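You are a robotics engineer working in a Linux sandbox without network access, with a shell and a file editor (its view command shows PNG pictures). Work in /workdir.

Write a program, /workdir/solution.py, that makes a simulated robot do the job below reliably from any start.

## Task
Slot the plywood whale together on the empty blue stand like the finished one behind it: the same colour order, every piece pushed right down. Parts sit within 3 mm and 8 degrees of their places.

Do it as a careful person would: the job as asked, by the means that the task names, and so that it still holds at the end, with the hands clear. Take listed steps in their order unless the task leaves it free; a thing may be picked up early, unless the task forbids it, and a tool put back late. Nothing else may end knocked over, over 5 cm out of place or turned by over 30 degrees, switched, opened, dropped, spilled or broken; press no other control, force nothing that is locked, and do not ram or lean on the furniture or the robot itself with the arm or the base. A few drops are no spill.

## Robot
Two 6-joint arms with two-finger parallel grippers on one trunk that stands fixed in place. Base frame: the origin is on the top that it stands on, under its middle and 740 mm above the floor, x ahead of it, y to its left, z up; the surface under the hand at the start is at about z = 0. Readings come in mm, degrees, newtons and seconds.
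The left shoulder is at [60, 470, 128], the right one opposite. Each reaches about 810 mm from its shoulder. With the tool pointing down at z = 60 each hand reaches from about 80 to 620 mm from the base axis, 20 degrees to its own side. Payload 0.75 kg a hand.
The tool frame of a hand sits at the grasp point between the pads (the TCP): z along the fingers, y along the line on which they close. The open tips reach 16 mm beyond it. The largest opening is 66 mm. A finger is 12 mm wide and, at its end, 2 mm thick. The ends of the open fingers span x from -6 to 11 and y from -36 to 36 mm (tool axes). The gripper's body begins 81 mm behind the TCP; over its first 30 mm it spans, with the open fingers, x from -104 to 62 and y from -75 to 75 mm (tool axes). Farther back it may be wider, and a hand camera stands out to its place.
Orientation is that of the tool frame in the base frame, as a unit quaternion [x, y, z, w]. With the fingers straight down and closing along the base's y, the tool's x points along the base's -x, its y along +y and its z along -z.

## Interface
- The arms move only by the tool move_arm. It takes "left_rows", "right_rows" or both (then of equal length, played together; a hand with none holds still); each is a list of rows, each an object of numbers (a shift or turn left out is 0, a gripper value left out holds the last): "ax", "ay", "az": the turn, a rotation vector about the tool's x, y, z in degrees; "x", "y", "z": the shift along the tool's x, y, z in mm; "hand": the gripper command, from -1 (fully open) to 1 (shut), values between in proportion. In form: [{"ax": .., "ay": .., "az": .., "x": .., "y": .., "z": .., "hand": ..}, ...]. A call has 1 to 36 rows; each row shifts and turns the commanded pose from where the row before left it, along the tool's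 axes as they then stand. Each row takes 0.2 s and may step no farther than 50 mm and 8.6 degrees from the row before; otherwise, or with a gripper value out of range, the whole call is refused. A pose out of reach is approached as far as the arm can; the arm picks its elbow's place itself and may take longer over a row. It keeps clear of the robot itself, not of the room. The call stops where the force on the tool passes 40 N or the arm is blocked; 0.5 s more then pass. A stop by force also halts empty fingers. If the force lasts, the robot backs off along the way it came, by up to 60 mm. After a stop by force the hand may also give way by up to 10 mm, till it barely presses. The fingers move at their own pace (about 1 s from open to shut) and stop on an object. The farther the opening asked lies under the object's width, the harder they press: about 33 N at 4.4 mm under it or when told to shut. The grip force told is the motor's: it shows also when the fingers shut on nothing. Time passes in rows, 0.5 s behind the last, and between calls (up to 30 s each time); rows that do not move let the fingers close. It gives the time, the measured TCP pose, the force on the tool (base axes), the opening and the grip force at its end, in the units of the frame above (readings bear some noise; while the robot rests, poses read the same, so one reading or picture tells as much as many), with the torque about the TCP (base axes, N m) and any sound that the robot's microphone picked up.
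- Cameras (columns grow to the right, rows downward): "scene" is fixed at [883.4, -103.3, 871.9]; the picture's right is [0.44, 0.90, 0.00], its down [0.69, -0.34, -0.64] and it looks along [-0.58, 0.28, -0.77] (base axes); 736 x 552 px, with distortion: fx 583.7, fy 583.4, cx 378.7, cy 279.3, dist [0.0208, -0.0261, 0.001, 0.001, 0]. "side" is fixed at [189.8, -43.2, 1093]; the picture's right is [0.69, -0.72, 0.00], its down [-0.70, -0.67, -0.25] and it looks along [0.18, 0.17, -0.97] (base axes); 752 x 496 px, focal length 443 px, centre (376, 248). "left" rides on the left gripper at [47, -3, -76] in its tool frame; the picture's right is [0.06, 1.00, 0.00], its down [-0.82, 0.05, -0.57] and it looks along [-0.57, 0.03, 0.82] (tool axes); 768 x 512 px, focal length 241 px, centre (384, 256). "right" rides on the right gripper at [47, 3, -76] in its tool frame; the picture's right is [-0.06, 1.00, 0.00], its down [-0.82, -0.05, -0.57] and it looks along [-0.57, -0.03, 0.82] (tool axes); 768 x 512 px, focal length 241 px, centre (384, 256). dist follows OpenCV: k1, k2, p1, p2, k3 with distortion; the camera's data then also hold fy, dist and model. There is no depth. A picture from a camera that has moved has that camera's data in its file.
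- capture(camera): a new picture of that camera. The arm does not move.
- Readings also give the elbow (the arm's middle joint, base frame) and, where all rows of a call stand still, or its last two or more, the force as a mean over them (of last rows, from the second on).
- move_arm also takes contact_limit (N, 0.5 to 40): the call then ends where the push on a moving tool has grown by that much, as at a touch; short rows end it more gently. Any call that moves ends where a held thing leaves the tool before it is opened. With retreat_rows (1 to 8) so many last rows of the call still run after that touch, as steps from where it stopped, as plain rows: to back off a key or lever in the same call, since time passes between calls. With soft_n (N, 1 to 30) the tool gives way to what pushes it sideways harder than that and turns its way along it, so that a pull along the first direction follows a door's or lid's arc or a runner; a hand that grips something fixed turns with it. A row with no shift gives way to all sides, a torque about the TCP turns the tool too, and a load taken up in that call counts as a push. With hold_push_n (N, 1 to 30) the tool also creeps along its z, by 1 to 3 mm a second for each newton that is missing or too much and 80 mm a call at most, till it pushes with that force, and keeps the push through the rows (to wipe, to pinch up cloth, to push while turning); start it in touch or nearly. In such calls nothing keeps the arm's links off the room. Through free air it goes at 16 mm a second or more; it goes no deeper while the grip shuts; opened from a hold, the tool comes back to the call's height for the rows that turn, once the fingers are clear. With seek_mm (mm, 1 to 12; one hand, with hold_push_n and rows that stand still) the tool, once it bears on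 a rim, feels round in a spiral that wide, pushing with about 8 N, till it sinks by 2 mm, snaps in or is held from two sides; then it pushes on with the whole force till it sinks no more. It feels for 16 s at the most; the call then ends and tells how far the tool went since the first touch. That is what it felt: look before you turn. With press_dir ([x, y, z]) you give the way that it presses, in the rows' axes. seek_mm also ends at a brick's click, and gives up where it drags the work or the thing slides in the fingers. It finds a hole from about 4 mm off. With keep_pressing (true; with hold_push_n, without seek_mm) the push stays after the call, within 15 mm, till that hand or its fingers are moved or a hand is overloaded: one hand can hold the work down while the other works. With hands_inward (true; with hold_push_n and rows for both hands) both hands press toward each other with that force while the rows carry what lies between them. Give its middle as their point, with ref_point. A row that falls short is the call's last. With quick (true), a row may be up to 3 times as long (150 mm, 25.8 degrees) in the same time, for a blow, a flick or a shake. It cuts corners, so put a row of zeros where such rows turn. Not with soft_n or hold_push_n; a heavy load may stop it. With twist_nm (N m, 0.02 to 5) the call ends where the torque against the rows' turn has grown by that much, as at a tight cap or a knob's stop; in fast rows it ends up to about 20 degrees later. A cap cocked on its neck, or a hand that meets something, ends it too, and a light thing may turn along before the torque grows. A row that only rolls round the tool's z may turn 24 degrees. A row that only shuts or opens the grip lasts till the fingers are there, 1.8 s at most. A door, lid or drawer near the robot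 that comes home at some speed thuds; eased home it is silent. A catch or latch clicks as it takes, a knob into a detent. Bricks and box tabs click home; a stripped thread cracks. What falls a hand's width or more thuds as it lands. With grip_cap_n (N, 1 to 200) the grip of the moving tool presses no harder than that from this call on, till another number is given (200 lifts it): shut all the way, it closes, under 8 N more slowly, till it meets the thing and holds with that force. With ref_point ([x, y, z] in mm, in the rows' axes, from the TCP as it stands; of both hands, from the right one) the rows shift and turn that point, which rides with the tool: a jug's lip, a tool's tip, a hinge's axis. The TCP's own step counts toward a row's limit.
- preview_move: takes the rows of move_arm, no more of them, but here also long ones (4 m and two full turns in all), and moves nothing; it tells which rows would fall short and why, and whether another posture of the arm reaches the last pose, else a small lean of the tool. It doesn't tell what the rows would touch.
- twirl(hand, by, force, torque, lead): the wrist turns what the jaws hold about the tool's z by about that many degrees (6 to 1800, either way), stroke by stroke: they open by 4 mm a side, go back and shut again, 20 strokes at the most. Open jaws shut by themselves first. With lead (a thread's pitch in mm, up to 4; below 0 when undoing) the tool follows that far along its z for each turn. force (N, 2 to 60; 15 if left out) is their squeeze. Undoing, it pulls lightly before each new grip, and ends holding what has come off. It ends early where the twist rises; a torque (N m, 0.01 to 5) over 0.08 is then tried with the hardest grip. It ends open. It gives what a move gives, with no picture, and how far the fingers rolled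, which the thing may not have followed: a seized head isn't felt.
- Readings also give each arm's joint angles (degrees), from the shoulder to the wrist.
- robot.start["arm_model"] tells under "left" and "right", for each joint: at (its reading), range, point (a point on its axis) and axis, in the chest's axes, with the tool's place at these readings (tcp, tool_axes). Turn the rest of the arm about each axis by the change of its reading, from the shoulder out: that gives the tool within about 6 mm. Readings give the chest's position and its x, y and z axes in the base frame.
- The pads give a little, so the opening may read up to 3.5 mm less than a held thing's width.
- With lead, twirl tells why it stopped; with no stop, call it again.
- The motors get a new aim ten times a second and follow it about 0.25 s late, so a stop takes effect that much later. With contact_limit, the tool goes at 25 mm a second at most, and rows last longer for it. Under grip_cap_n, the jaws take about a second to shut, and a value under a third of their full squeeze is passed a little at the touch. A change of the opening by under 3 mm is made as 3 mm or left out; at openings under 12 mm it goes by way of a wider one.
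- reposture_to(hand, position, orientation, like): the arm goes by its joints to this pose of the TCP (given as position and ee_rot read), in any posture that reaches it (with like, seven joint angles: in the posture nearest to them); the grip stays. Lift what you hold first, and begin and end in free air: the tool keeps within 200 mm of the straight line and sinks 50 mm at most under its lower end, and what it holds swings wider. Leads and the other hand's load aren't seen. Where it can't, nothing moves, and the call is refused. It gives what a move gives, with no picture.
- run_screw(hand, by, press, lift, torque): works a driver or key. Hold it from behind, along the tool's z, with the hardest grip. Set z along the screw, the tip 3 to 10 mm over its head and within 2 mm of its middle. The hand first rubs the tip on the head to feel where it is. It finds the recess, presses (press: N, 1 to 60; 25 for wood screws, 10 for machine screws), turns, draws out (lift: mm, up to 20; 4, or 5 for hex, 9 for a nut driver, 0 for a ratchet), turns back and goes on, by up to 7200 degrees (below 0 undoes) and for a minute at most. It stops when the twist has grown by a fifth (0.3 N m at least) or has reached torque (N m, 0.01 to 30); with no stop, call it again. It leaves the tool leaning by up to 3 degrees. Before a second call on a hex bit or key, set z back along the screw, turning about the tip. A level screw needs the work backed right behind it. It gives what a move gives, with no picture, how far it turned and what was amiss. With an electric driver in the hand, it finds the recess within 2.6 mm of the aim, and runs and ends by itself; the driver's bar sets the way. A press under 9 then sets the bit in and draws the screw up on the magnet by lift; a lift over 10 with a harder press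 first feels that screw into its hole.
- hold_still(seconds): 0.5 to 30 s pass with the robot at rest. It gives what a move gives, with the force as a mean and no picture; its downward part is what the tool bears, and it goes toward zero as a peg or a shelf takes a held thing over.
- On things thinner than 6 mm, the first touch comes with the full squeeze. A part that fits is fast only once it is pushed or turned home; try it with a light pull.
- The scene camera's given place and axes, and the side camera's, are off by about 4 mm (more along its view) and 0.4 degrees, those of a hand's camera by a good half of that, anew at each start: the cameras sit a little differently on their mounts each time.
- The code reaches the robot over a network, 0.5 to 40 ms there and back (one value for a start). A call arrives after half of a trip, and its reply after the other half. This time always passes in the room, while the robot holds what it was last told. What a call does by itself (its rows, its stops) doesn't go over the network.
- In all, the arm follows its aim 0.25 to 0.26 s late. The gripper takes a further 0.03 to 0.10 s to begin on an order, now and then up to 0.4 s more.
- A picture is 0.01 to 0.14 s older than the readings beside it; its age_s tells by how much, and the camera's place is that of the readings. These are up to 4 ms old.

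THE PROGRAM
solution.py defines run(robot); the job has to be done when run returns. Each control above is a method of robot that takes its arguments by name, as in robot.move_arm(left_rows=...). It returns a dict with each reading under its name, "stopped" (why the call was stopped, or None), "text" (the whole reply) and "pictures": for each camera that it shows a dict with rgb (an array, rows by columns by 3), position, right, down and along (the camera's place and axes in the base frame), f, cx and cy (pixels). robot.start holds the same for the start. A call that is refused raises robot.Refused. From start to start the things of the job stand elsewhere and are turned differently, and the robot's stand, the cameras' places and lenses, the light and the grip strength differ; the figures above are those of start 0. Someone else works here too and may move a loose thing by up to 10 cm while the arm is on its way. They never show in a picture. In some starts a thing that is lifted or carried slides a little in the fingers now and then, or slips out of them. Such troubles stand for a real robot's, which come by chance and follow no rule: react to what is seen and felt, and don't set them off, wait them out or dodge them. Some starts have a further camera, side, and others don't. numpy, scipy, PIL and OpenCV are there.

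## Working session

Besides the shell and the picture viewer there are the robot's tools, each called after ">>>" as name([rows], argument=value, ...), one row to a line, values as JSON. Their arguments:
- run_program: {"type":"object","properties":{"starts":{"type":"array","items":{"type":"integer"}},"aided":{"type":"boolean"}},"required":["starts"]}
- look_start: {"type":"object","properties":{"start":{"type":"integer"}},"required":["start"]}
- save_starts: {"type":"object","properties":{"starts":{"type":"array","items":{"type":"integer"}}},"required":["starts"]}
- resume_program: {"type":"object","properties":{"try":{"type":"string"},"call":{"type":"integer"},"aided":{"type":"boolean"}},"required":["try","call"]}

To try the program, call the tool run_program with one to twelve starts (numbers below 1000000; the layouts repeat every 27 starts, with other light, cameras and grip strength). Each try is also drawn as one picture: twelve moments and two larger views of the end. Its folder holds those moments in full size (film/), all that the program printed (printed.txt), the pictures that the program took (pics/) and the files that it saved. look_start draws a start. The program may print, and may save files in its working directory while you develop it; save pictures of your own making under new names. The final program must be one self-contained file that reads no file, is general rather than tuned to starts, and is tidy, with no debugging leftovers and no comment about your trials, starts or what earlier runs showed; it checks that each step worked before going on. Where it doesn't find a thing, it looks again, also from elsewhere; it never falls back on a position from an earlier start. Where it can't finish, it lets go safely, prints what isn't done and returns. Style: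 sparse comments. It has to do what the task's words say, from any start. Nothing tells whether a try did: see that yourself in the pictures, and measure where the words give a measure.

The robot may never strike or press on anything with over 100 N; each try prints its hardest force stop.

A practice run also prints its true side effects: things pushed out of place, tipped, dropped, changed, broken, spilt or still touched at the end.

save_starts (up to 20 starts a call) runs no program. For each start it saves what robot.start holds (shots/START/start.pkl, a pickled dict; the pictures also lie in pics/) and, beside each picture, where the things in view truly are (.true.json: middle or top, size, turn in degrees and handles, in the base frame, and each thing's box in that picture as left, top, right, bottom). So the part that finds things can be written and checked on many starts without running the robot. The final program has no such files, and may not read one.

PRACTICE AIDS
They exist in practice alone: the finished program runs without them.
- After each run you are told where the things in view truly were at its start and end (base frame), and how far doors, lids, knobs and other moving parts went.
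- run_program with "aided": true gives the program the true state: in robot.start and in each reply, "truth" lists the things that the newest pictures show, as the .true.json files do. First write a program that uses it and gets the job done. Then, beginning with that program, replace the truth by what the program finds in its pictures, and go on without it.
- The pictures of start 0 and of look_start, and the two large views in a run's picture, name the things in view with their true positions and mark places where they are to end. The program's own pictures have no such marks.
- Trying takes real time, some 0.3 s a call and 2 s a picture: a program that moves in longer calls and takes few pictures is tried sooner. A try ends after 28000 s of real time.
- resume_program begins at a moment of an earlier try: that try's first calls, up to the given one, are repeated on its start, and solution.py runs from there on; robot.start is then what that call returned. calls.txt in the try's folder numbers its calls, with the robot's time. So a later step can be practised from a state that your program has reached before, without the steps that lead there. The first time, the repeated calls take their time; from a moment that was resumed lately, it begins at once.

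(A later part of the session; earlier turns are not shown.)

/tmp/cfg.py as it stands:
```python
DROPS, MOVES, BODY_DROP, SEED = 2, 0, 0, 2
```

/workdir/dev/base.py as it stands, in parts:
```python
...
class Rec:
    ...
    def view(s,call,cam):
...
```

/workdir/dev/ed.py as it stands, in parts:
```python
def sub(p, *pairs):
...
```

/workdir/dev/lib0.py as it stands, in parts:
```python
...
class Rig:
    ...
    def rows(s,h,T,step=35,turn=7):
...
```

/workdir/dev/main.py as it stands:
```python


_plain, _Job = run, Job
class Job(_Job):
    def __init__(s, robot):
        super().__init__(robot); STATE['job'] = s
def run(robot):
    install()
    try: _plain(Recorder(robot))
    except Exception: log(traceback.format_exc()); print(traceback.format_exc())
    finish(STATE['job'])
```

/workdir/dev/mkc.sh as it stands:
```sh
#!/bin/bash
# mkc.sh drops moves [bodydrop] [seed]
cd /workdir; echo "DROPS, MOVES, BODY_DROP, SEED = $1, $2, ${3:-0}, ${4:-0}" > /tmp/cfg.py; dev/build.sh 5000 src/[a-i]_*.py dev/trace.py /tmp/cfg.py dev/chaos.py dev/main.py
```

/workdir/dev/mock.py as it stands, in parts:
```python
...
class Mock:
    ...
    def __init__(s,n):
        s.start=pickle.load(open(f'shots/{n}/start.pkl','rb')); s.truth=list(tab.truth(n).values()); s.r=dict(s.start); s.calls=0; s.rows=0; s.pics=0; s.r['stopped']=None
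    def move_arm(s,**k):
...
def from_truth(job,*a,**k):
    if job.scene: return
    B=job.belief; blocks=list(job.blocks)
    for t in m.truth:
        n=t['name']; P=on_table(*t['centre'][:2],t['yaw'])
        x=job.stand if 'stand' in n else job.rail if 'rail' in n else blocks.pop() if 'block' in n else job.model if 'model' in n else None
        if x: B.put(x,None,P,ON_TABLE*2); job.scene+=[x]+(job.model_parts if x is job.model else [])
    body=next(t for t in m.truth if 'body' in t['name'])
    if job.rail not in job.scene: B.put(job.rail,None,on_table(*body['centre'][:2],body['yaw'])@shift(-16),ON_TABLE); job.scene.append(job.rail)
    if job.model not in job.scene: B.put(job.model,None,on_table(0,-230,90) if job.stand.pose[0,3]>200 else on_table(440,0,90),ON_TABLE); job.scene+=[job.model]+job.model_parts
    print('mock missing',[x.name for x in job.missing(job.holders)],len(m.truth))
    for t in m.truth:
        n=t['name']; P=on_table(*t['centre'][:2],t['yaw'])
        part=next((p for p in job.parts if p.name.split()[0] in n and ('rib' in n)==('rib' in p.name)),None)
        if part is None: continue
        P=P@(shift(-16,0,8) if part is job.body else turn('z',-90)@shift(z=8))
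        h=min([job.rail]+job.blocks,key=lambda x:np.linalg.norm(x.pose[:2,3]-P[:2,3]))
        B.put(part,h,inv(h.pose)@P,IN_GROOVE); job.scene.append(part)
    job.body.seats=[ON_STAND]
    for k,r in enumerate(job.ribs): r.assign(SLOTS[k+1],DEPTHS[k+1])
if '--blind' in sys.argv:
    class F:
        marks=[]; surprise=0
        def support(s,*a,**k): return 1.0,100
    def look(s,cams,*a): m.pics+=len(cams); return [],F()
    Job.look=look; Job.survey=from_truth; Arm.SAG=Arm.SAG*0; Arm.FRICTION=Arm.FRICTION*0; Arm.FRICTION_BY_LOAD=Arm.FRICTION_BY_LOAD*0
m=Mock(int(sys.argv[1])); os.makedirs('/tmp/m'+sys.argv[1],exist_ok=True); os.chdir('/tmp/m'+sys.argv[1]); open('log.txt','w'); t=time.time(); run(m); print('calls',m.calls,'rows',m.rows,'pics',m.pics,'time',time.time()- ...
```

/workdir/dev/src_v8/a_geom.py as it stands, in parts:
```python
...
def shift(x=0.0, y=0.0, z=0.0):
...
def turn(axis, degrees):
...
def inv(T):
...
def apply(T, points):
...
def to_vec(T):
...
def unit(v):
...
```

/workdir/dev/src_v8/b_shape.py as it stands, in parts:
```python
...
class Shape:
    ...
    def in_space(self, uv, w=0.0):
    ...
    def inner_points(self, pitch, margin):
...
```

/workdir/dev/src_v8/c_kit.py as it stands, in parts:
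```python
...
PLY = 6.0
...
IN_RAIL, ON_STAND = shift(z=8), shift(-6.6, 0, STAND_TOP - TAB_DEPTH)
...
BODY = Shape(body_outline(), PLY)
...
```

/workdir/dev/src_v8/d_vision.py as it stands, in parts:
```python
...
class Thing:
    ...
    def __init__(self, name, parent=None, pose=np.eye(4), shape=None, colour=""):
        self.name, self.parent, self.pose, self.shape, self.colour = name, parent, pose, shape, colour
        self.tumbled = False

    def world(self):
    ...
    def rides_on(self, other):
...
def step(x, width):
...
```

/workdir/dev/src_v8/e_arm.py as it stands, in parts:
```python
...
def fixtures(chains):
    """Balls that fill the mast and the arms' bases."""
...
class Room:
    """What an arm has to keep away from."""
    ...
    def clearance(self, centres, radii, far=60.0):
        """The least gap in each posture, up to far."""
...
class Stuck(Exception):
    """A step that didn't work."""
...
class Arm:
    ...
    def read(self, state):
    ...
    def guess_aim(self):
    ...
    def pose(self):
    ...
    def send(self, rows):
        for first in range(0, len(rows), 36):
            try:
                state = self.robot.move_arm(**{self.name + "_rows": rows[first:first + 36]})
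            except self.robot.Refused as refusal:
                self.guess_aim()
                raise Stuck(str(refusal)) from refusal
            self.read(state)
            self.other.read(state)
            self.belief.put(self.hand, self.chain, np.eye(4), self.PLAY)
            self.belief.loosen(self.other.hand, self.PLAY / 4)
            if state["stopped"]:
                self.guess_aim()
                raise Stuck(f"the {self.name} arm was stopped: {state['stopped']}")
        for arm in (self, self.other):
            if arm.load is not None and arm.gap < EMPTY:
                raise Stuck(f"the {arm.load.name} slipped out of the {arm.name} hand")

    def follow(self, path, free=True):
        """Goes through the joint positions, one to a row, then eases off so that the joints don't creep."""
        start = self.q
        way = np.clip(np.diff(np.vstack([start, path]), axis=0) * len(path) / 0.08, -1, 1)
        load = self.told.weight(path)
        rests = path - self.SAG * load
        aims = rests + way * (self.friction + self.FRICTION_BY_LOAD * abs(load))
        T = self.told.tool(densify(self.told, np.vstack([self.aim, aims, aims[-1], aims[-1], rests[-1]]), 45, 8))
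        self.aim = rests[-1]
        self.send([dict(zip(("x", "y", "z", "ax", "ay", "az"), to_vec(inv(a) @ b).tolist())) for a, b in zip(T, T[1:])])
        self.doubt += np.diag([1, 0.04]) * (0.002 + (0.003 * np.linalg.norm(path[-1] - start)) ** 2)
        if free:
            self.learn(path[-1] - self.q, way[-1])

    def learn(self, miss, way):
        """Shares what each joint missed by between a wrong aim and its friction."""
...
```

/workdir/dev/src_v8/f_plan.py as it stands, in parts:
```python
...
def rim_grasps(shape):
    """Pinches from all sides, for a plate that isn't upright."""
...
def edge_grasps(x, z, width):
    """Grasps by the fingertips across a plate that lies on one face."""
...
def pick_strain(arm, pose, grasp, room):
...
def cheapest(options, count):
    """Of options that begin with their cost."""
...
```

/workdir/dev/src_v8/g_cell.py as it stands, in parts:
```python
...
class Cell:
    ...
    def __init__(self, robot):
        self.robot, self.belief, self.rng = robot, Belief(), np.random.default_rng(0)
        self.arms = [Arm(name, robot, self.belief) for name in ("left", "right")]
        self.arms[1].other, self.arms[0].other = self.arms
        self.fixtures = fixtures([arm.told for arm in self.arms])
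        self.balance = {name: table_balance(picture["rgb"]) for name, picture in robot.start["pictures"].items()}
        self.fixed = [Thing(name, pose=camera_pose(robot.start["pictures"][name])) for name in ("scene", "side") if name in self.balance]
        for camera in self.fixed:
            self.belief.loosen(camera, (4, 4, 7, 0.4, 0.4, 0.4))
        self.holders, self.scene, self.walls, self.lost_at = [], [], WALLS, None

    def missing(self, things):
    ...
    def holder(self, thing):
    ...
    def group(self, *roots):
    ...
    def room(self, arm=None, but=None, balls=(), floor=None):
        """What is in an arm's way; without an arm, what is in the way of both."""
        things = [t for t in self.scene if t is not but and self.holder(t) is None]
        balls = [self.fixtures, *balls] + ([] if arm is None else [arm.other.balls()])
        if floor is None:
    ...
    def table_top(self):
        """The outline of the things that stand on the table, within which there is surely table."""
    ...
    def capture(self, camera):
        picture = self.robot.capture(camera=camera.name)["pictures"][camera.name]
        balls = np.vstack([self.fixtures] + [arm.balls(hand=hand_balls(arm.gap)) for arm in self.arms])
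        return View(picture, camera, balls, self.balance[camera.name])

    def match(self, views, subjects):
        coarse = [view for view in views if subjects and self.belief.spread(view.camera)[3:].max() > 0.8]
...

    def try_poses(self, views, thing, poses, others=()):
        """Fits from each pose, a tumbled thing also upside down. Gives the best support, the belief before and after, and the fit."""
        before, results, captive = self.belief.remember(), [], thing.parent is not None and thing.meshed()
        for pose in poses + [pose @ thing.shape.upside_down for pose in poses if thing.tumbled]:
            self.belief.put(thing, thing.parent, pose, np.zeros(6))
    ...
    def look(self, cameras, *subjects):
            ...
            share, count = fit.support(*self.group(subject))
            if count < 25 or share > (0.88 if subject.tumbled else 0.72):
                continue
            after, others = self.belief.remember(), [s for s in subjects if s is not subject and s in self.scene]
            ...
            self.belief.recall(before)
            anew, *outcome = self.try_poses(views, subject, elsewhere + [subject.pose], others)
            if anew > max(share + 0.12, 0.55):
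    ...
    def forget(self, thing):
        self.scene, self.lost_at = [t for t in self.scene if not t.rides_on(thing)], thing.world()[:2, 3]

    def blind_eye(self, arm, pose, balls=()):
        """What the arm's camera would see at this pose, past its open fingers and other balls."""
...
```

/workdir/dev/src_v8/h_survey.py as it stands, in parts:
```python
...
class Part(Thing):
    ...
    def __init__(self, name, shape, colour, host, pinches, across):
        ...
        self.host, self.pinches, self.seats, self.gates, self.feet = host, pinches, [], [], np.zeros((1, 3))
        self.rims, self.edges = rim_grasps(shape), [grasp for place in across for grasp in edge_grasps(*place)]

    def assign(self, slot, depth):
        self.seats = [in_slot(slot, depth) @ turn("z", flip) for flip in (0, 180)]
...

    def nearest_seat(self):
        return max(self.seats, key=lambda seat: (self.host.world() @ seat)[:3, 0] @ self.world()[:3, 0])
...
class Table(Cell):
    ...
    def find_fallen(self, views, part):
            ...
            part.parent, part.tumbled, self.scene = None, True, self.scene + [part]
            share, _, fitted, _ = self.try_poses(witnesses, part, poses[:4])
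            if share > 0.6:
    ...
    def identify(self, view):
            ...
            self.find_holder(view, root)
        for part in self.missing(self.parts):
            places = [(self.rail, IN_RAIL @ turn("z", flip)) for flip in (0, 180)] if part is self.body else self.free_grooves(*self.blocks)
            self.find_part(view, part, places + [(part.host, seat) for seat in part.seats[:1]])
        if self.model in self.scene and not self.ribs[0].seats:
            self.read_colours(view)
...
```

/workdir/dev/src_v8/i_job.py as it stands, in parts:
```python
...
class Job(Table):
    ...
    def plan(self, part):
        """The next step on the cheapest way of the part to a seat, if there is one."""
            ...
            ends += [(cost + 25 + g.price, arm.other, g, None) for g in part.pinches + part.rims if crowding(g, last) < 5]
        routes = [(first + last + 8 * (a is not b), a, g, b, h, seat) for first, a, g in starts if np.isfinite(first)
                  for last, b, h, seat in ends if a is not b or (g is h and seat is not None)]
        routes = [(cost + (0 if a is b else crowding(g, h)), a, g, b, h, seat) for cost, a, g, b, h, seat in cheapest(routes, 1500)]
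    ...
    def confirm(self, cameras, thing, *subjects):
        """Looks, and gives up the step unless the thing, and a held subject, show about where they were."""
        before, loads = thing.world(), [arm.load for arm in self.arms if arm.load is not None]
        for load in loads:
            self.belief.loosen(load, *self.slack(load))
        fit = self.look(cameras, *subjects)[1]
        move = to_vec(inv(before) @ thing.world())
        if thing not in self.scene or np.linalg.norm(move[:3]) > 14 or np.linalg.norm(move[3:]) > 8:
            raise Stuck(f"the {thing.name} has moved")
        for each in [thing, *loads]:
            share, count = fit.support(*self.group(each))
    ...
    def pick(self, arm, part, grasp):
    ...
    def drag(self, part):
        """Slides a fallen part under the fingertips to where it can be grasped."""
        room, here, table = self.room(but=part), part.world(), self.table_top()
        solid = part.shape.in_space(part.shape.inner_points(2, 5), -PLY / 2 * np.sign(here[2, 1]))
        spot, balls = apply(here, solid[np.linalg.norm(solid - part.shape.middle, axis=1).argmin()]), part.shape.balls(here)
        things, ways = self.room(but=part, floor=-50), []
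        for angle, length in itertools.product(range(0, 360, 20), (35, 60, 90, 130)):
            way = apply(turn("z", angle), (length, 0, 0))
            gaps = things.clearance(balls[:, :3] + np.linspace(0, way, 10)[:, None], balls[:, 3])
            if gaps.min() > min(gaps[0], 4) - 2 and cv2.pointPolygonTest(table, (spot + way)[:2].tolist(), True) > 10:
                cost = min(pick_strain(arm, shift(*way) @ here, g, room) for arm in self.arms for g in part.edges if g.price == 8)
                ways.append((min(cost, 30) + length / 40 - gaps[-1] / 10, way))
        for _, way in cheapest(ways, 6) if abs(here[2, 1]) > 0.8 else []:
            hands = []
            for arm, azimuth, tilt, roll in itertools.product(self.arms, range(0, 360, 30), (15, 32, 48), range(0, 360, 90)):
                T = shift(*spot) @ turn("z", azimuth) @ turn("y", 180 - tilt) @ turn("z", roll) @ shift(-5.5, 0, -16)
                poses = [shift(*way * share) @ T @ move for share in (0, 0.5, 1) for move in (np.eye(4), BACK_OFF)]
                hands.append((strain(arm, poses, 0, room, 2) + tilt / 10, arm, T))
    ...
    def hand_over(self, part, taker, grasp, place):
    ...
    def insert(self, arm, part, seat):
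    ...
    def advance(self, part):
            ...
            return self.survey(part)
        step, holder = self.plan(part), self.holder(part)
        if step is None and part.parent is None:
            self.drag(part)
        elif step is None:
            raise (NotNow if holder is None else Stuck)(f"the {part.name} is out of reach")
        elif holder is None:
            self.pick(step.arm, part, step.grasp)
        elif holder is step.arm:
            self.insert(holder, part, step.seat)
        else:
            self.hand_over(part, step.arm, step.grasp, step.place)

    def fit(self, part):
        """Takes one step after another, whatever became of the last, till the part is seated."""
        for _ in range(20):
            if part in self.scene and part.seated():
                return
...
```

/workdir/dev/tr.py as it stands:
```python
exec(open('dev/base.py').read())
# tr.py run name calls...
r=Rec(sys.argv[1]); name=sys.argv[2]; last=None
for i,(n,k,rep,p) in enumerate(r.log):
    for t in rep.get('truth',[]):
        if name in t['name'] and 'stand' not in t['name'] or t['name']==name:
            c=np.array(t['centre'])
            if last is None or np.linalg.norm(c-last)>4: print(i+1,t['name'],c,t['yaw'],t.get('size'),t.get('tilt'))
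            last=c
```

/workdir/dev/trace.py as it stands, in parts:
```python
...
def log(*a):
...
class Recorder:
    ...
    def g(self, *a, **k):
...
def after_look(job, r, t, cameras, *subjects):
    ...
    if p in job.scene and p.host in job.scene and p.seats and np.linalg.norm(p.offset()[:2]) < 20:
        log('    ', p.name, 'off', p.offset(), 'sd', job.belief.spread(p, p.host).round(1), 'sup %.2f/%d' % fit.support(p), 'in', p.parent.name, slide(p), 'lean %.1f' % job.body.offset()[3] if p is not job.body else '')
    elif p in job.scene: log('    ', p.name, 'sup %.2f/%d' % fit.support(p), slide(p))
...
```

```bash
cd /workdir; cat > /tmp/e.py <<'EOF'
import sys; sys.path.insert(0,'dev')
from ed import sub
sub('e_arm.py',
('''            if state["stopped"]:
                self.guess_aim()
                raise Stuck(f"the {self.name} arm was stopped: {state['stopped']}")
''','''            if state["stopped"] or "out of reach" in state["text"]:
                self.guess_aim()
                raise Stuck(f"the {self.name} arm was stopped: {state['stopped'] or 'a row fell short'}")
'''),
('''        if free:
            self.learn(path[-1] - self.q, way[-1])
''','''        if abs(path[-1] - self.q).max() > 8:
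            self.guess_aim()
            raise Stuck(f"the {self.name} arm didn't get there")
        if free:
            self.learn(path[-1] - self.q, way[-1])
'''))
sub('g_cell.py',
('''        self.fixtures = fixtures([arm.told for arm in self.arms])
''','''        self.fixtures = fixtures([arm.told for arm in self.arms])
        self.keep_out = [(*arm.told.parent.pose[:2, 3], 45, 116) for arm in self.arms]
'''),
('balls = [self.fixtures, *balls] +','balls = [self.fixtures, self.keep_out, *balls] +'))
EOF
python3 /tmp/e.py; sed -i "s/'in', p.parent.name, slide(p)/'in', p.parent and p.parent.name, slide(p)/" dev/trace.py; sed -i "s/s.r\['stopped'\]=None/s.r['stopped']=None; s.r['text']=''/" dev/mock.py
grep -hE "^ *[0-9]+ +> " runs/02[012]*/log.txt | grep -v "022_start8" | python3 -c "
import sys,re,numpy as np
m=[max(abs(float(x)) for x in re.findall(r'\[([^\]]*)\]',l)[1].split()) for l in sys.stdin]; m=np.sort(m); print(len(m),m[(m>2.5)&(m<9)])"
cat > dev/ex.sh <<'EOF'
#!/bin/bash
# ex.sh run from to
awk -v a=$2 -v b=$3 '$1>=a && $1<=b' runs/$1/log.txt | grep -vE "missing|  try |sweep |  gap |grip |park " | sed -E 's/ +/ /g; s/\] \[[^]]*\] gap/] gap/' | cut -c1-${4:-150}
EOF
chmod +x dev/ex.sh; python3 dev/tr.py 022_start17 orange | cut -c1-70 | sed -n 4,12p; dev/ex.sh 022_start17 252 275
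```

```text
5894 [2.75 3.16 8.55]
252 orange whale rib [140.  86. 203.] 37.0 [6.0, 58.0, 104.0] 24
253 orange whale rib [158.  76.  26.] -73.0 [6.0, 58.0, 104.0] 76
268 orange whale rib [231. 107.  23.] -91.0 [6.0, 58.0, 104.0] 69
284 orange whale rib [232. 107.  45.] -90.0 [6.0, 58.0, 104.0] 69
285 orange whale rib [233. 107.  79.] -89.0 [6.0, 58.0, 104.0] 69
286 orange whale rib [232. 107. 111.] -90.0 [6.0, 58.0, 104.0] 69
287 orange whale rib [232. 108. 144.] -90.0 [6.0, 58.0, 104.0] 69
288 orange whale rib [ 184. -101.  316.] -130.0 [6.0, 58.0, 104.0] 37
304 orange whale rib [261. -54. 218.] 89.0 [6.0, 58.0, 104.0] 1
252 CHAOS drop orange rib [150.8, 94.8, 242.9]
253 TEXT None clock: 570.3 | left_position: [151.1, 94.5, 243.0] | left_ee_rot: [0.44, 0.872, -0.082, 0.197] | left_ft_force: [0.6, 0.2, -0.1] | left_
254 STUCK the left arm was stopped: staged drop
254 recover
255 forget orange rib
256 > l 25 free miss [ 0.9 -2.2 -3.2] gap 0.0 F [ 2. -1. 2.] q [ 5 -35 115 0 80 0]
256 survey orange rib
257 look sc 0.6s chi 1 sta 0.81/333 rai 0.83/78 blo 0.90/163 blo 0.92/39 mod 0.80/346
257 fallen orange rib 0.0s [[148 80 42]] 
258 look si 0.2s chi 2 sta 0.88/360 rai 0.87/105 blo 0.94/170 blo 0.97/140 mod 0.78/413
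258 fallen orange rib 0.1s [[148 56 4]] 
258 next_view
260 > l 25 free miss [ 0.7 -0.1 -1.2] gap 65.6 F [-2. 1. -1.] q [ 31 -16 126 40 73 88]
261 look le 0.2s chi 2 sta 0.81/360 rai 0.73/182 blo 0.00/0 blo 0.97/302 mod 0.00/0
261 fallen orange rib 2.0s [] (array([156., 70., 24.]), array([-0.04, 0.37, 0.93]), array([-0.03, -0.93, 0.37]))
261 plan orange rib
261 0.4s no plan
261 drag orange rib
265 > l 83 free miss [ 1.3 -0.8 1.2] gap 0.0 F [0. 0. 0.] q [ 66 -3 144 109 22 142]
266 > l 6 free miss [ 0.2 0.1 -0.2] gap 0.0 F [-2. 2. 1.] q [ 68 4 142 120 22 131]
267 > l 5 push miss [ 1. -1.1 4.3] gap 0.0 F [-1. 6. 7.] q [ 68 6 140 124 23 127]
268 > l 27 push miss [ 0. -0.5 -0.1] gap 0.0 F [-2. 1. 0.] q [ 42 11 133 88 37 143]
269 > l 8 free miss [ 0.9 -1.4 -2. ] gap 0.0 F [-2. -0. -2.] q [ 38 5 135 80 40 149]
269 forget orange rib
269 survey orange rib
270 look sc 1.2s chi 7 sta 0.85/308 rai 0.90/58 blo 0.89/170 blo 0.95/107 mod 0.78/344
270 fallen orange rib 0.0s [[220 72 4]] 
271 look si 0.2s chi 1 sta 0.89/360 rai 0.92/107 blo 0.95/168 blo 0.87/15 mod 0.78/409
271 fallen orange rib 0.1s [[220 96 42]] 
271 next_view
273 > l 22 free miss [-1. 0.7 0.5] gap 66.0 F [-2. -0. 1.] q [ 23 -11 141 72 62 83]
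274 look le 0.2s chi 3 sta 0.85/504 rai 0.96/122 blo 0.00/0 blo 0.88/309 mod 0.86/553
274 fallen orange rib 2.0s [] (array([230., 100., 24.]), array([0.01, 0.34, 0.94]), array([ 0.12, -0.94, 0.33]))
274 plan orange rib
274 0.6s left 122@-0,33 w58 None 
274 pick left orange rib
```

```bash
cd /workdir; python3 dev/tr.py 022_start0 yellow | cut -c1-70 | tail -3; dev/ex.sh 022_start0 235 258 140; echo; python3 dev/tr.py 022_start4 orange | cut -c1-70 | sed -n 4,7p; dev/ex.sh 022_start4 246 275 140 | grep -v "^[0-9]* >"
```

```text
234 yellow whale rib [330. 375. 108.] 59.0 [6.0, 56.0, 99.0] 1
235 yellow whale rib [363. 354. 193.] 61.0 [6.0, 56.0, 99.0] 2
236 yellow whale rib [361. 353.  72.] 61.0 [6.0, 56.0, 99.0] 2
235 CHAOS drop yellow rib [350.4, 361.2, 233.9]
236 TEXT None clock: 490.1 | left_position: [350.4, 360.8, 234.6] | left_ee_rot: [0.224, 0.943, -0.074, 0.235] | left_ft_force: [-3.5, -0.2,
237 STUCK the left arm was stopped: staged drop
237 recover
238 forget yellow rib
239 > r 8 push miss [-0.4 -0.3 -0.7] gap 65.9 F [ 1. 1. -1.] q [ 55 8 120 105 32 39]
240 > r 14 push miss [-0.7 -1. -2.2] gap 65.9 F [ 0. 0. -3.] q [ 55 0 114 80 32 67]
241 > l 11 free miss [ 2.5 -1.2 0.3] gap 0.0 F [-0. -1. -1.] q [ 5 -35 115 0 80 0]
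242 > r 29 free miss [-1.4 -1. -1.9] gap 65.9 F [-2. 0. -2.] q [ 5 -35 115 0 80 -1]
242 survey yellow rib
243 look sc 0.2s chi 1 sta 0.96/420 rai 0.94/77 blo 0.91/183 blo 0.97/230 mod 0.82/586
243 plan yellow rib
243 0.4s left 30@-16,80 w6 None 
243 pick left yellow rib
245 > l 12 free miss [0.2 0.3 0.7] gap 65.9 F [ 1. -0. -1.] q [ 10 -39 134 12 55 -22]
247 look le sc 0.6s chi 3 sta 0.92/841 rai 0.92/77 blo 0.73/636 blo 0.98/231 mod 0.82/587
247 yellow rib sup 0.16/149 
247 forget yellow rib
247 STUCK the yellow rib isn't where it was
247 recover
248 > l 12 free miss [0.5 1.2 0.2] gap 65.9 F [ 2. -0. 1.] q [ 5 -35 115 0 80 0]
248 survey yellow rib
249 look sc 0.2s chi 0 sta 0.96/420 rai 0.92/77 blo 0.92/186 blo 0.98/231 mod 0.82/588
249 plan yellow rib
249 0.4s left 30@-16,80 w6 None 
249 pick left yellow rib
250 > l 12 free miss [-0.3 -0.5 0.4] gap 65.9 F [ 3. -2. -1.] q [ 10 -39 134 12 55 -22]
252 look le sc 0.5s chi 2 sta 0.93/818 rai 0.90/77 blo 0.75/625 blo 0.98/230 mod 0.82/588
252 yellow rib sup 0.17/139 
252 forget yellow rib
252 STUCK the yellow rib isn't where it was
252 recover
253 > l 12 free miss [-0.2 0.2 0.1] gap 65.9 F [-0. 0. -2.] q [ 5 -35 115 0 80 0]
253 survey yellow rib
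254 look sc 0.2s chi 0 sta 0.97/419 rai 0.91/76 blo 0.92/186 blo 0.99/230 mod 0.82/588
254 plan yellow rib
254 0.4s left 30@-16,80 w6 None 
254 pick left yellow rib
255 > l 12 free miss [-0.8 -0.7 0.4] gap 65.9 F [ 1. -1. 0.] q [ 11 -39 134 11 56 -21]
257 look le sc 0.6s chi 3 sta 0.92/824 rai 0.89/75 blo 0.75/621 blo 0.97/230 mod 0.81/589
257 yellow rib sup 0.16/140 
257 forget yellow rib
257 STUCK the yellow rib isn't where it was
257 recover
258 > l 12 free miss [-0.4 0.8 -0.4] gap 65.9 F [-0. 0. 0.] q [ 5 -35 115 0 80 0]
258 survey yellow rib

245 orange whale rib [191. 221. 138.] 85.0 [6.0, 58.0, 104.0] 2
246 orange whale rib [108. 227.  41.] 84.0 [6.0, 58.0, 104.0] 115
247 orange whale rib [108. 227.  35.] 84.0 [6.0, 58.0, 104.0] 111
382 orange whale rib [108. 227.  57.] 85.0 [6.0, 58.0, 104.0] 111
247 STUCK the left arm was stopped: staged drop
247 recover
248 forget orange rib
252 survey orange rib
253 look sc 0.2s chi 0 blo 0.93/113 blo 0.83/117 sta 0.80/56 rai 0.82/17 mod 0.72/320
253 fallen orange rib 0.0s [[108 192 4]] 
254 look si 0.2s chi 1 blo 0.76/171 blo 0.86/241 sta 0.86/420 rai 0.97/140 mod 0.84/522
254 fallen orange rib 0.1s [[116 216 42]] 
254 next_view
257 look le 1.4s chi 2 blo 0.95/232 blo 0.88/41 sta 0.88/595 rai 0.67/159 mod 0.00/0
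257 fallen orange rib 2.7s [] (array([110., 218., 34.]), array([-0.09, -1. , 0. ]), array([-0.93, 0.09, -0.37]))
257 plan orange rib
257 0.6s left 70@-18,86 w6 None 
257 pick left orange rib
261 look le sc 5.1s chi 4 blo 0.74/415 blo 0.86/148 sta 0.93/696 rai 0.84/256 mod 0.75/303 ora 0.92/179
261 orange rib sup 0.92/179 
261 STUCK the orange rib has moved
261 recover
264 plan orange rib
264 0.5s left 50@18,81 w6 None 
264 pick left orange rib
267 look le sc 1.6s chi 3 blo 0.84/325 blo 0.80/88 sta 1.00/27 rai 0.86/252 mod 0.73/320 ora 0.80/167
267 orange rib sup 0.80/167 
270 look le 1.6s chi 2 blo 0.81/74 blo 0.00/0 sta 0.75/166 rai 0.71/208 mod 0.00/0 ora 1.00/162
270 orange rib sup 1.00/162 
270 STUCK the orange rib has moved
270 recover
273 plan orange rib
273 0.5s left 60@-18,84 w6 None 
273 pick left orange rib
```

```bash
cd /workdir; awk '$1>=258 && $1<=290' runs/022_start4/log.txt | grep -E "orange|STUCK" | sed -E 's/ +/ /g' | cut -c1-130 | head -40; cat > /tmp/t.py <<'EOF'
exec(open('dev/base.py').read())
import pickle
L,S,*_=pickle.load(open('runs/022_start4/rec.pkl','rb'))
for c,v,cams,things,arms,p in S:
    if 257<=c<=300 and 'orange rib' in things: T=things['orange rib']; print(c,v,apply(T,[0,0,52]).round(),T[:3,1].round(2),T[:3,2].round(2))
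EOF
python3 /tmp/t.py; ls runs/022_start4/ov | grep -E "^2(6|7)"
```

```text
261 sweep orange rib orange (125, 125) 0.51 [ 1. -7. -3. -7. 0. -3.] 0.1s
261 try orange rib 1 0.92 1.7s
261 orange rib sup 0.92/179 
261 STUCK the orange rib has moved
264 plan orange rib
264 pick left orange rib
267 sweep orange rib orange (125, 125) 0.45 [-2. 6. 4. 7. 0. 3.] 0.1s
267 try orange rib 1 0.89 0.9s
267 orange rib sup 0.80/167 
270 sweep orange rib orange (125, 125) 0.33 [-6. 5. 15. 7. 0. 3.] 0.0s
270 try orange rib 2 1.00 0.9s
270 orange rib sup 1.00/162 
270 STUCK the orange rib has moved
273 plan orange rib
273 pick left orange rib
278 orange rib sup 0.94/172 
281 sweep orange rib orange (125, 125) 0.33 [0. 0. 0. 0. 0. 0.] 0.0s
281 try orange rib 1 0.87 0.5s
281 orange rib sup 0.87/172 
281 STUCK the orange rib has moved
284 plan orange rib
284 pick left orange rib
288 sweep orange rib orange (125, 125) 0.48 [-2. 6. 4. 7. 0. 3.] 0.1s
288 try orange rib 2 0.90 2.4s
288 orange rib sup 0.88/164 
261 ['left', 'scene'] [112. 217.  35.] [-0.11 -0.99  0.02] [ 0.94 -0.09  0.34]
267 ['left', 'scene'] [112. 217.  36.] [-0.1  -0.99  0.01] [ 0.94 -0.09  0.34]
270 ['left'] [110. 218.  35.] [-0.1  -1.   -0.01] [-0.93  0.09 -0.35]
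278 ['left', 'scene'] [110. 218.  35.] [-0.1  -1.   -0.01] [-0.94  0.09 -0.34]
281 ['left'] [110. 217.  34.] [-0.1  -0.99  0.01] [ 0.93 -0.09  0.37]
288 ['left', 'scene'] [110. 217.  35.] [-0.1  -0.99  0.01] [ 0.93 -0.09  0.36]
291 ['left'] [110. 218.  35.] [-0.1  -1.   -0.02] [-0.93  0.09 -0.36]
299 ['left', 'scene'] [113. 217.  36.] [-0.1  -0.99  0.01] [ 0.93 -0.09  0.34]
261_left.jpg
261_scene.jpg
267_left.jpg
267_scene.jpg
270_left.jpg
278_left.jpg
278_scene.jpg
```

```bash
cd /workdir; cat > /tmp/e.py <<'EOF'
import sys; sys.path.insert(0,'dev')
from ed import sub
sub('e_arm.py',('abs(path[-1] - self.q).max() > 8','abs(path[-1] - self.q).max() > 6'))
sub('g_cell.py',
('''        picture = self.robot.capture(camera=camera.name)["pictures"][camera.name]
''','''        try:
            picture = self.robot.capture(camera=camera.name)["pictures"][camera.name]
        except self.robot.Refused as refusal:
            raise Stuck(str(refusal)) from refusal
'''),
('''    def try_poses(self, views, thing, poses, others=()):
        """Fits from each pose, a tumbled thing also upside down. Gives the best support, the belief before and after, and the fit."""''',
'''    def try_poses(self, views, thing, poses, flip, others=()):
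        """Fits from each pose, with flip also upside down. Gives the best support, the belief before and after, and the fit."""'''),
('for pose in poses if thing.tumbled]','for pose in poses if flip]'),
('''            if count < 25 or share > (0.88 if subject.tumbled else 0.72):
''','''            flip = subject.tumbled and self.holder(subject) is not None
            if count < 25 or share > (0.88 if flip else 0.72):
'''),
('elsewhere + [subject.pose], others)','elsewhere + [subject.pose], flip, others)'),
('''        self.scene, self.lost_at = [t for t in self.scene if not t.rides_on(thing)], thing.world()[:2, 3]
''','''        self.scene, self.lost_at = [t for t in self.scene if not t.rides_on(thing)], thing.world()[:2, 3]
        thing.losses += 1
'''))
sub('d_vision.py',('        self.tumbled = False\n','        self.tumbled, self.losses = False, 0\n'))
sub('h_survey.py',
('self.try_poses(witnesses, part, poses[:4])','self.try_poses(witnesses, part, poses[:4], True)'),
('''        for part in self.missing(self.parts):
            places = [''','''        for part in self.missing(self.parts):
            if part.losses and view.camera in self.fixed:
                continue
            places = ['''),
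('''        self.rims, self.edges = rim_grasps(shape), [grasp for place in across for grasp in edge_grasps(*place)]
''','''        self.rims, self.edges = rim_grasps(shape), [grasp for place in across for grasp in edge_grasps(*place)]
        self.setbacks = []
'''),
('''    def nearest_seat(self):''','''    def wariness(self, arm, grasp):
        """A cost for grasps like those with which a step has failed."""
        return sum(4 / (1 + (to_vec(inv(failed.frame) @ grasp.frame) ** 2).sum() / 15 ** 2) for hand, failed in self.setbacks if hand is arm)

    def nearest_seat(self):'''))
sub('i_job.py',
('''        routes = [(first + last + 8''','''        starts, ends = ([(cost + part.wariness(*rest[:2]), *rest) for cost, *rest in cheapest(options, None)] for options in (starts, ends))
        routes = [(first + last + 8'''),
('''for first, a, g in starts if np.isfinite(first)
''','''for first, a, g in starts
'''),
('''        before, loads = thing.world(), [arm.load for arm in self.arms if arm.load is not None]
''','''        loads = [arm.load for arm in self.arms if arm.load is not None]
        limits = [(each, each.world(), mm, degrees) for each, mm, degrees in [(thing, 14, 8), *((load, 40, 25) for load in loads)]]
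'''),
('''        move = to_vec(inv(before) @ thing.world())
        if thing not in self.scene or np.linalg.norm(move[:3]) > 14 or np.linalg.norm(move[3:]) > 8:
            raise Stuck(f"the {thing.name} has moved")
''','''        for each, before, mm, degrees in limits:
            move = to_vec(inv(before) @ each.world())
            if each not in self.scene or np.linalg.norm(move[:3]) > mm or np.linalg.norm(move[3:]) > degrees:
                raise Stuck(f"the {each.name} has moved")
'''),
('''        """Slides a fallen part under the fingertips to where it can be grasped."""
        room, here, table = self.room(but=part), part.world(), self.table_top()
        solid = part.shape.in_space(part.shape.inner_points(2, 5), -PLY / 2 * np.sign(here[2, 1]))
        spot, balls = apply(here, solid[np.linalg.norm(solid - part.shape.middle, axis=1).argmin()]), part.shape.balls(here)
        things, ways = self.room(but=part, floor=-50), []
        for angle, length in itertools.product(range(0, 360, 20), (35, 60, 90, 130)):
            way = apply(turn("z", angle), (length, 0, 0))
            gaps = things.clearance(balls[:, :3] + np.linspace(0, way, 10)[:, None], balls[:, 3])
            if gaps.min() > min(gaps[0], 4) - 2 and cv2.pointPolygonTest(table, (spot + way)[:2].tolist(), True) > 10:
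                cost = min(pick_strain(arm, shift(*way) @ here, g, room) for arm in self.arms for g in part.edges if g.price == 8)
                ways.append((min(cost, 30) + length / 40 - gaps[-1] / 10, way))
        for _, way in cheapest(ways, 6) if abs(here[2, 1]) > 0.8 else []:
''','''        """Slides a fallen part under the fingertips to where it can be grasped. One that stands on edge topples."""
        room, here, table = self.room(but=part), part.world(), self.table_top()
        if abs(here[2, 1]) > 0.7:
            solid = part.shape.in_space(part.shape.inner_points(2, 5), -PLY / 2 * np.sign(here[2, 1]))
            spot = apply(here, solid[np.linalg.norm(solid - part.shape.middle, axis=1).argmin()])
        else:
            spot = max(apply(here, part.shape.in_space(part.shape.rim)), key=lambda point: point[2]) - [0, 0, 2]
        centres, ways = part.shape.balls(here)[:, :3], []
        rooms = [Room([t], self.fixtures, -50, self.walls) for t in self.scene if t is not part]
        for angle, length in itertools.product(range(0, 360, 20), (35, 60, 90, 130)):
            way = apply(turn("z", angle), (length, 0, 0))
            swept = np.array([centres, centres * [1, 1, 0] + [0, 0, PLY / 2]])[:, None] + np.linspace(0, way, 10)[:, None]
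            gaps = np.vstack([each.clearance(swept, np.array([PLY / 2])) for each in rooms])
            if (gaps.min(1) > np.minimum(gaps[:, 0], 8) - 2).all() and cv2.pointPolygonTest(table, (spot + way)[:2].tolist(), True) > 10:
                cost = min(pick_strain(arm, shift(*way) @ here, g, room) for arm in self.arms for g in part.edges if g.price == 8)
                ways.append((min(cost, 30) + length / 40 - gaps[:, -1].min() / 10, way))
        for _, way in cheapest(ways, 12):
'''),
('for share in (0, 0.5, 1) for move','for share in np.linspace(0, 1, 5) for move'),
('''        step, holder = self.plan(part), self.holder(part)
        if step is None and part.parent is None:
            self.drag(part)
        elif step is None:
            raise (NotNow if holder is None else Stuck)(f"the {part.name} is out of reach")
        elif holder is None:
            self.pick(step.arm, part, step.grasp)
        elif holder is step.arm:
            self.insert(holder, part, step.seat)
        else:
            self.hand_over(part, step.arm, step.grasp, step.place)
''','''        step, holder = self.plan(part), self.holder(part)
        if step is None and part.parent is None:
            return self.drag(part)
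        if step is None:
            raise (NotNow if holder is None else Stuck)(f"the {part.name} is out of reach")
        try:
            if holder is None:
                self.pick(step.arm, part, step.grasp)
            elif holder is step.arm:
                self.insert(holder, part, step.seat)
            else:
                self.hand_over(part, step.arm, step.grasp, step.place)
        except Stuck:
            part.setbacks.append(step[:2])
            raise
'''))
EOF
python3 /tmp/e.py; grep -n "views\[-1\].camera = " src/h_survey.py; dev/mk.sh 4000; (for n in 0 2 4 7 9 11 13 15 17 19 21 23 25; do timeout 300 python3 dev/mock.py $n --blind | tail -3 | head -2 | tr '\n' ' '; echo $n; done > /tmp/a.txt &  for n in 1 3 5 8 10 12 14 16 18 20 22 24 26; do timeout 300 python3 dev/mock.py $n --blind | tail -3 | head -2| tr '\n' ' '; echo $n; done > /tmp/b.txt; wait); cat /tmp/a.txt /tmp/b.txt
```

```text
222:            views[-1].camera = Thing("earlier", pose=camera.world())
2052 solution.py
1582:    """Builds the whale: one hand holds a part while the other's camera watches it go in."""
The whale is finished. real 29 cpu 29 calls 234 0
The whale is finished. real 37 cpu 37 calls 268 2
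The whale is finished. real 38 cpu 38 calls 261 4
The whale is finished. real 35 cpu 35 calls 261 7
The whale is finished. real 30 cpu 31 calls 272 9
The whale is finished. real 31 cpu 31 calls 235 11
The whale is finished. real 36 cpu 37 calls 260 13
The whale is finished. real 30 cpu 32 calls 261 15
The whale is finished. real 36 cpu 36 calls 244 17
The whale is finished. real 37 cpu 37 calls 253 19
The whale is finished. real 30 cpu 31 calls 235 21
The whale is finished. real 30 cpu 30 calls 251 23
The whale is finished. real 31 cpu 34 calls 257 25
The whale is finished. real 29 cpu 29 calls 253 1
The whale is finished. real 32 cpu 33 calls 252 3
The whale is finished. real 30 cpu 31 calls 257 5
The whale is finished. real 32 cpu 32 calls 261 8
The whale is finished. real 34 cpu 34 calls 238 10
The whale is finished. real 31 cpu 32 calls 261 12
The whale is finished. real 30 cpu 29 calls 241 14
The whale is finished. real 30 cpu 30 calls 235 16
The whale is finished. real 47 cpu 45 calls 241 18
The whale is finished. real 27 cpu 27 calls 244 20
The whale is finished. real 36 cpu 36 calls 254 22
The whale is finished. real 28 cpu 28 calls 238 24
The whale is finished. real 33 cpu 33 calls 259 26
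```

```bash
cd /workdir; python3 - <<'EOF'
s=open('dev/mock.py').read()
s=s.replace("    job.body.seats=[ON_STAND]\n","""    job.body.seats=[ON_STAND]
    if '--jitter' in sys.argv:
        rng=np.random.default_rng(int(sys.argv[-1])*100+int(sys.argv[1]))
        for h in [job.stand,rng.choice([job.rail]+job.blocks)]:
            for _ in range(300):
                old=h.pose; h.pose=shift(*unit(rng.normal(size=2))*rng.uniform(70,100))@old@turn('z',rng.normal(0,5))
                pts=np.vstack([apply(t.world(),t.shape.in_space(t.shape.rim[::8])) for t in job.group(h)]+([apply(h.pose@ON_STAND,BODY.in_space(BODY.rim[::8]))] if h is job.stand else []))
                if Room([t for t in job.scene if not t.rides_on(h)],job.fixtures,-50,(-120,470)).clearance(pts,np.array([1.]))>15: break
                h.pose=old
            print(h.name,old[:2,3].round(),h.pose[:2,3].round(),end=' ')
""")
open('dev/mock.py','w').write(s)
EOF
cat > dev/mj.sh <<'EOF'
#!/bin/bash
cd /workdir; one(){ for n in "$@"; do echo $n $(timeout 400 python3 dev/mock.py $n --blind --jitter $S 2>&1 | grep -v "^mock\|^real" | uniq -c | tr '\n' ' ' | sed -E 's/ +/ /g; s/rows.*//; s/mock missing \[[^]]*\] [0-9]+//' | cut -c1-330); done; }
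S=$1; one 0 2 4 7 9 11 13 15 17 19 21 23 25 > /tmp/a.txt & one 1 3 5 8 10 12 14 16 18 20 22 24 26 > /tmp/b.txt; wait; cat /tmp/a.txt /tmp/b.txt
EOF
chmod +x dev/mj.sh; timeout 570 dev/mj.sh 1
```

```text
0 1 stand [260. 80.] [328. 28.] block [ 339. -213.] [ 260. -226.] The whale is finished. 1 calls 253
2 1 stand [153. 9.] [171. -60.] block [154. 265.] [227. 267.] The whale is finished. 1 calls 246
4 1 stand [197. -16.] [246. -71.] block [195. 254.] [259. 309.] The whale is finished. 1 calls 270
7 1 stand [226. -68.] [281. -5.] rail [ 105. -101.] [127. -14.] The whale is finished. 1 calls 247
9 1 stand [ 317. -128.] [ 397. -128.] block [ 218. -397.] [ 291. -441.] The whale is finished. 1 calls 249
11 1 stand [276. 51.] [373. 69.] block [ 144. -244.] [ 217. -247.] The whale is finished. 1 calls 247
13 1 stand [156. -40.] [ 193. -120.] rail [285. 16.] [355. 75.] The whale is finished. 1 calls 255
15 1 stand [ 277. -103.] [ 351. -149.] block [274. 132.] [360. 132.] The whale is finished. 1 calls 262
17 1 stand [227. -23.] [272. -90.] rail [97. 56.] [132. -15.] The whale is finished. 1 calls 260
19 1 stand [135. -2.] [159. -68.] block [ 51. -236.] [ -14. -190.] The whale is finished. 1 calls 263
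21 1 stand [249. 82.] [220. 0.] rail [121. 146.] [107. 231.] The whale is finished. 1 calls 255
23 1 stand [240. 126.] [293. 68.] rail [140. 164.] [ 66. 186.] The whale is finished. 1 calls 238
25 1 stand [276. 46.] [288. 138.] block [ 264. -211.] [ 344. -235.] The whale is finished. 1 calls 265
1 1 stand [399. -56.] [315. -31.] rail [ 130. -166.] [147. -87.] The whale is finished. 1 calls 240
3 1 stand [297. -10.] [341. -91.] block [ 140. -263.] [ 190. -317.] The whale is finished. 1 calls 245
5 1 stand [348. 77.] [291. 135.] rail [176. 132.] [140. 45.] The whale is finished. 1 calls 264
8 1 stand [220. 101.] [268. 17.] rail [ 99. 126.] [129. 201.] The whale is finished. 1 calls 256
10 1 stand [128. 20.] [203. 43.] block [ 53. 261.] [ 29. 166.] The whale is finished. 1 calls 237
12 1 stand [335. 57.] [370. -29.] rail [170. 80.] [195. 169.] The whale is finished. 1 calls 279
14 1 stand [262. 76.] [283. -13.] rail [108. 123.] [148. 47.] The whale is finished. 1 calls 230
16 1 stand [240. 6.] [243. 104.] rail [ 97. 116.] [ 99. 191.] The whale is finished. 1 calls 246
18 1 stand [ 285. -110.] [359. -92.] block [221. 167.] [270. 93.] The whale is finished. 1 calls 243
20 1 stand [ 291. -128.] [284. -35.] rail [ 133. -185.] [ 205. -225.] The whale is finished. 1 calls 262
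22 1 stand [316. 47.] [309. -38.] block [338. 275.] [375. 212.] The whale is finished. 1 calls 241
24 1 stand [305. 63.] [350. -12.] block [326. 317.] [377. 262.] The whale is finished. 1 calls 256
26 1 stand [ 127. -114.] [131. -40.] rail [ 265. -132.] [306. -57.] The whale is finished. 1 calls 239
```

```bash
cd /workdir; cp -r src dev/src_v9; dev/mkc.sh 2 0 0 2; timeout 250 python3 dev/mock.py 4 --blind | tail -3
```

```text
2092 solution.py
1582:    """Builds the whale: one hand holds a part while the other's camera watches it go in."""
The whale is finished.
real 29 cpu 34 calls 273
calls 273 rows 3268 pics 139 time 28.74796748161316
```

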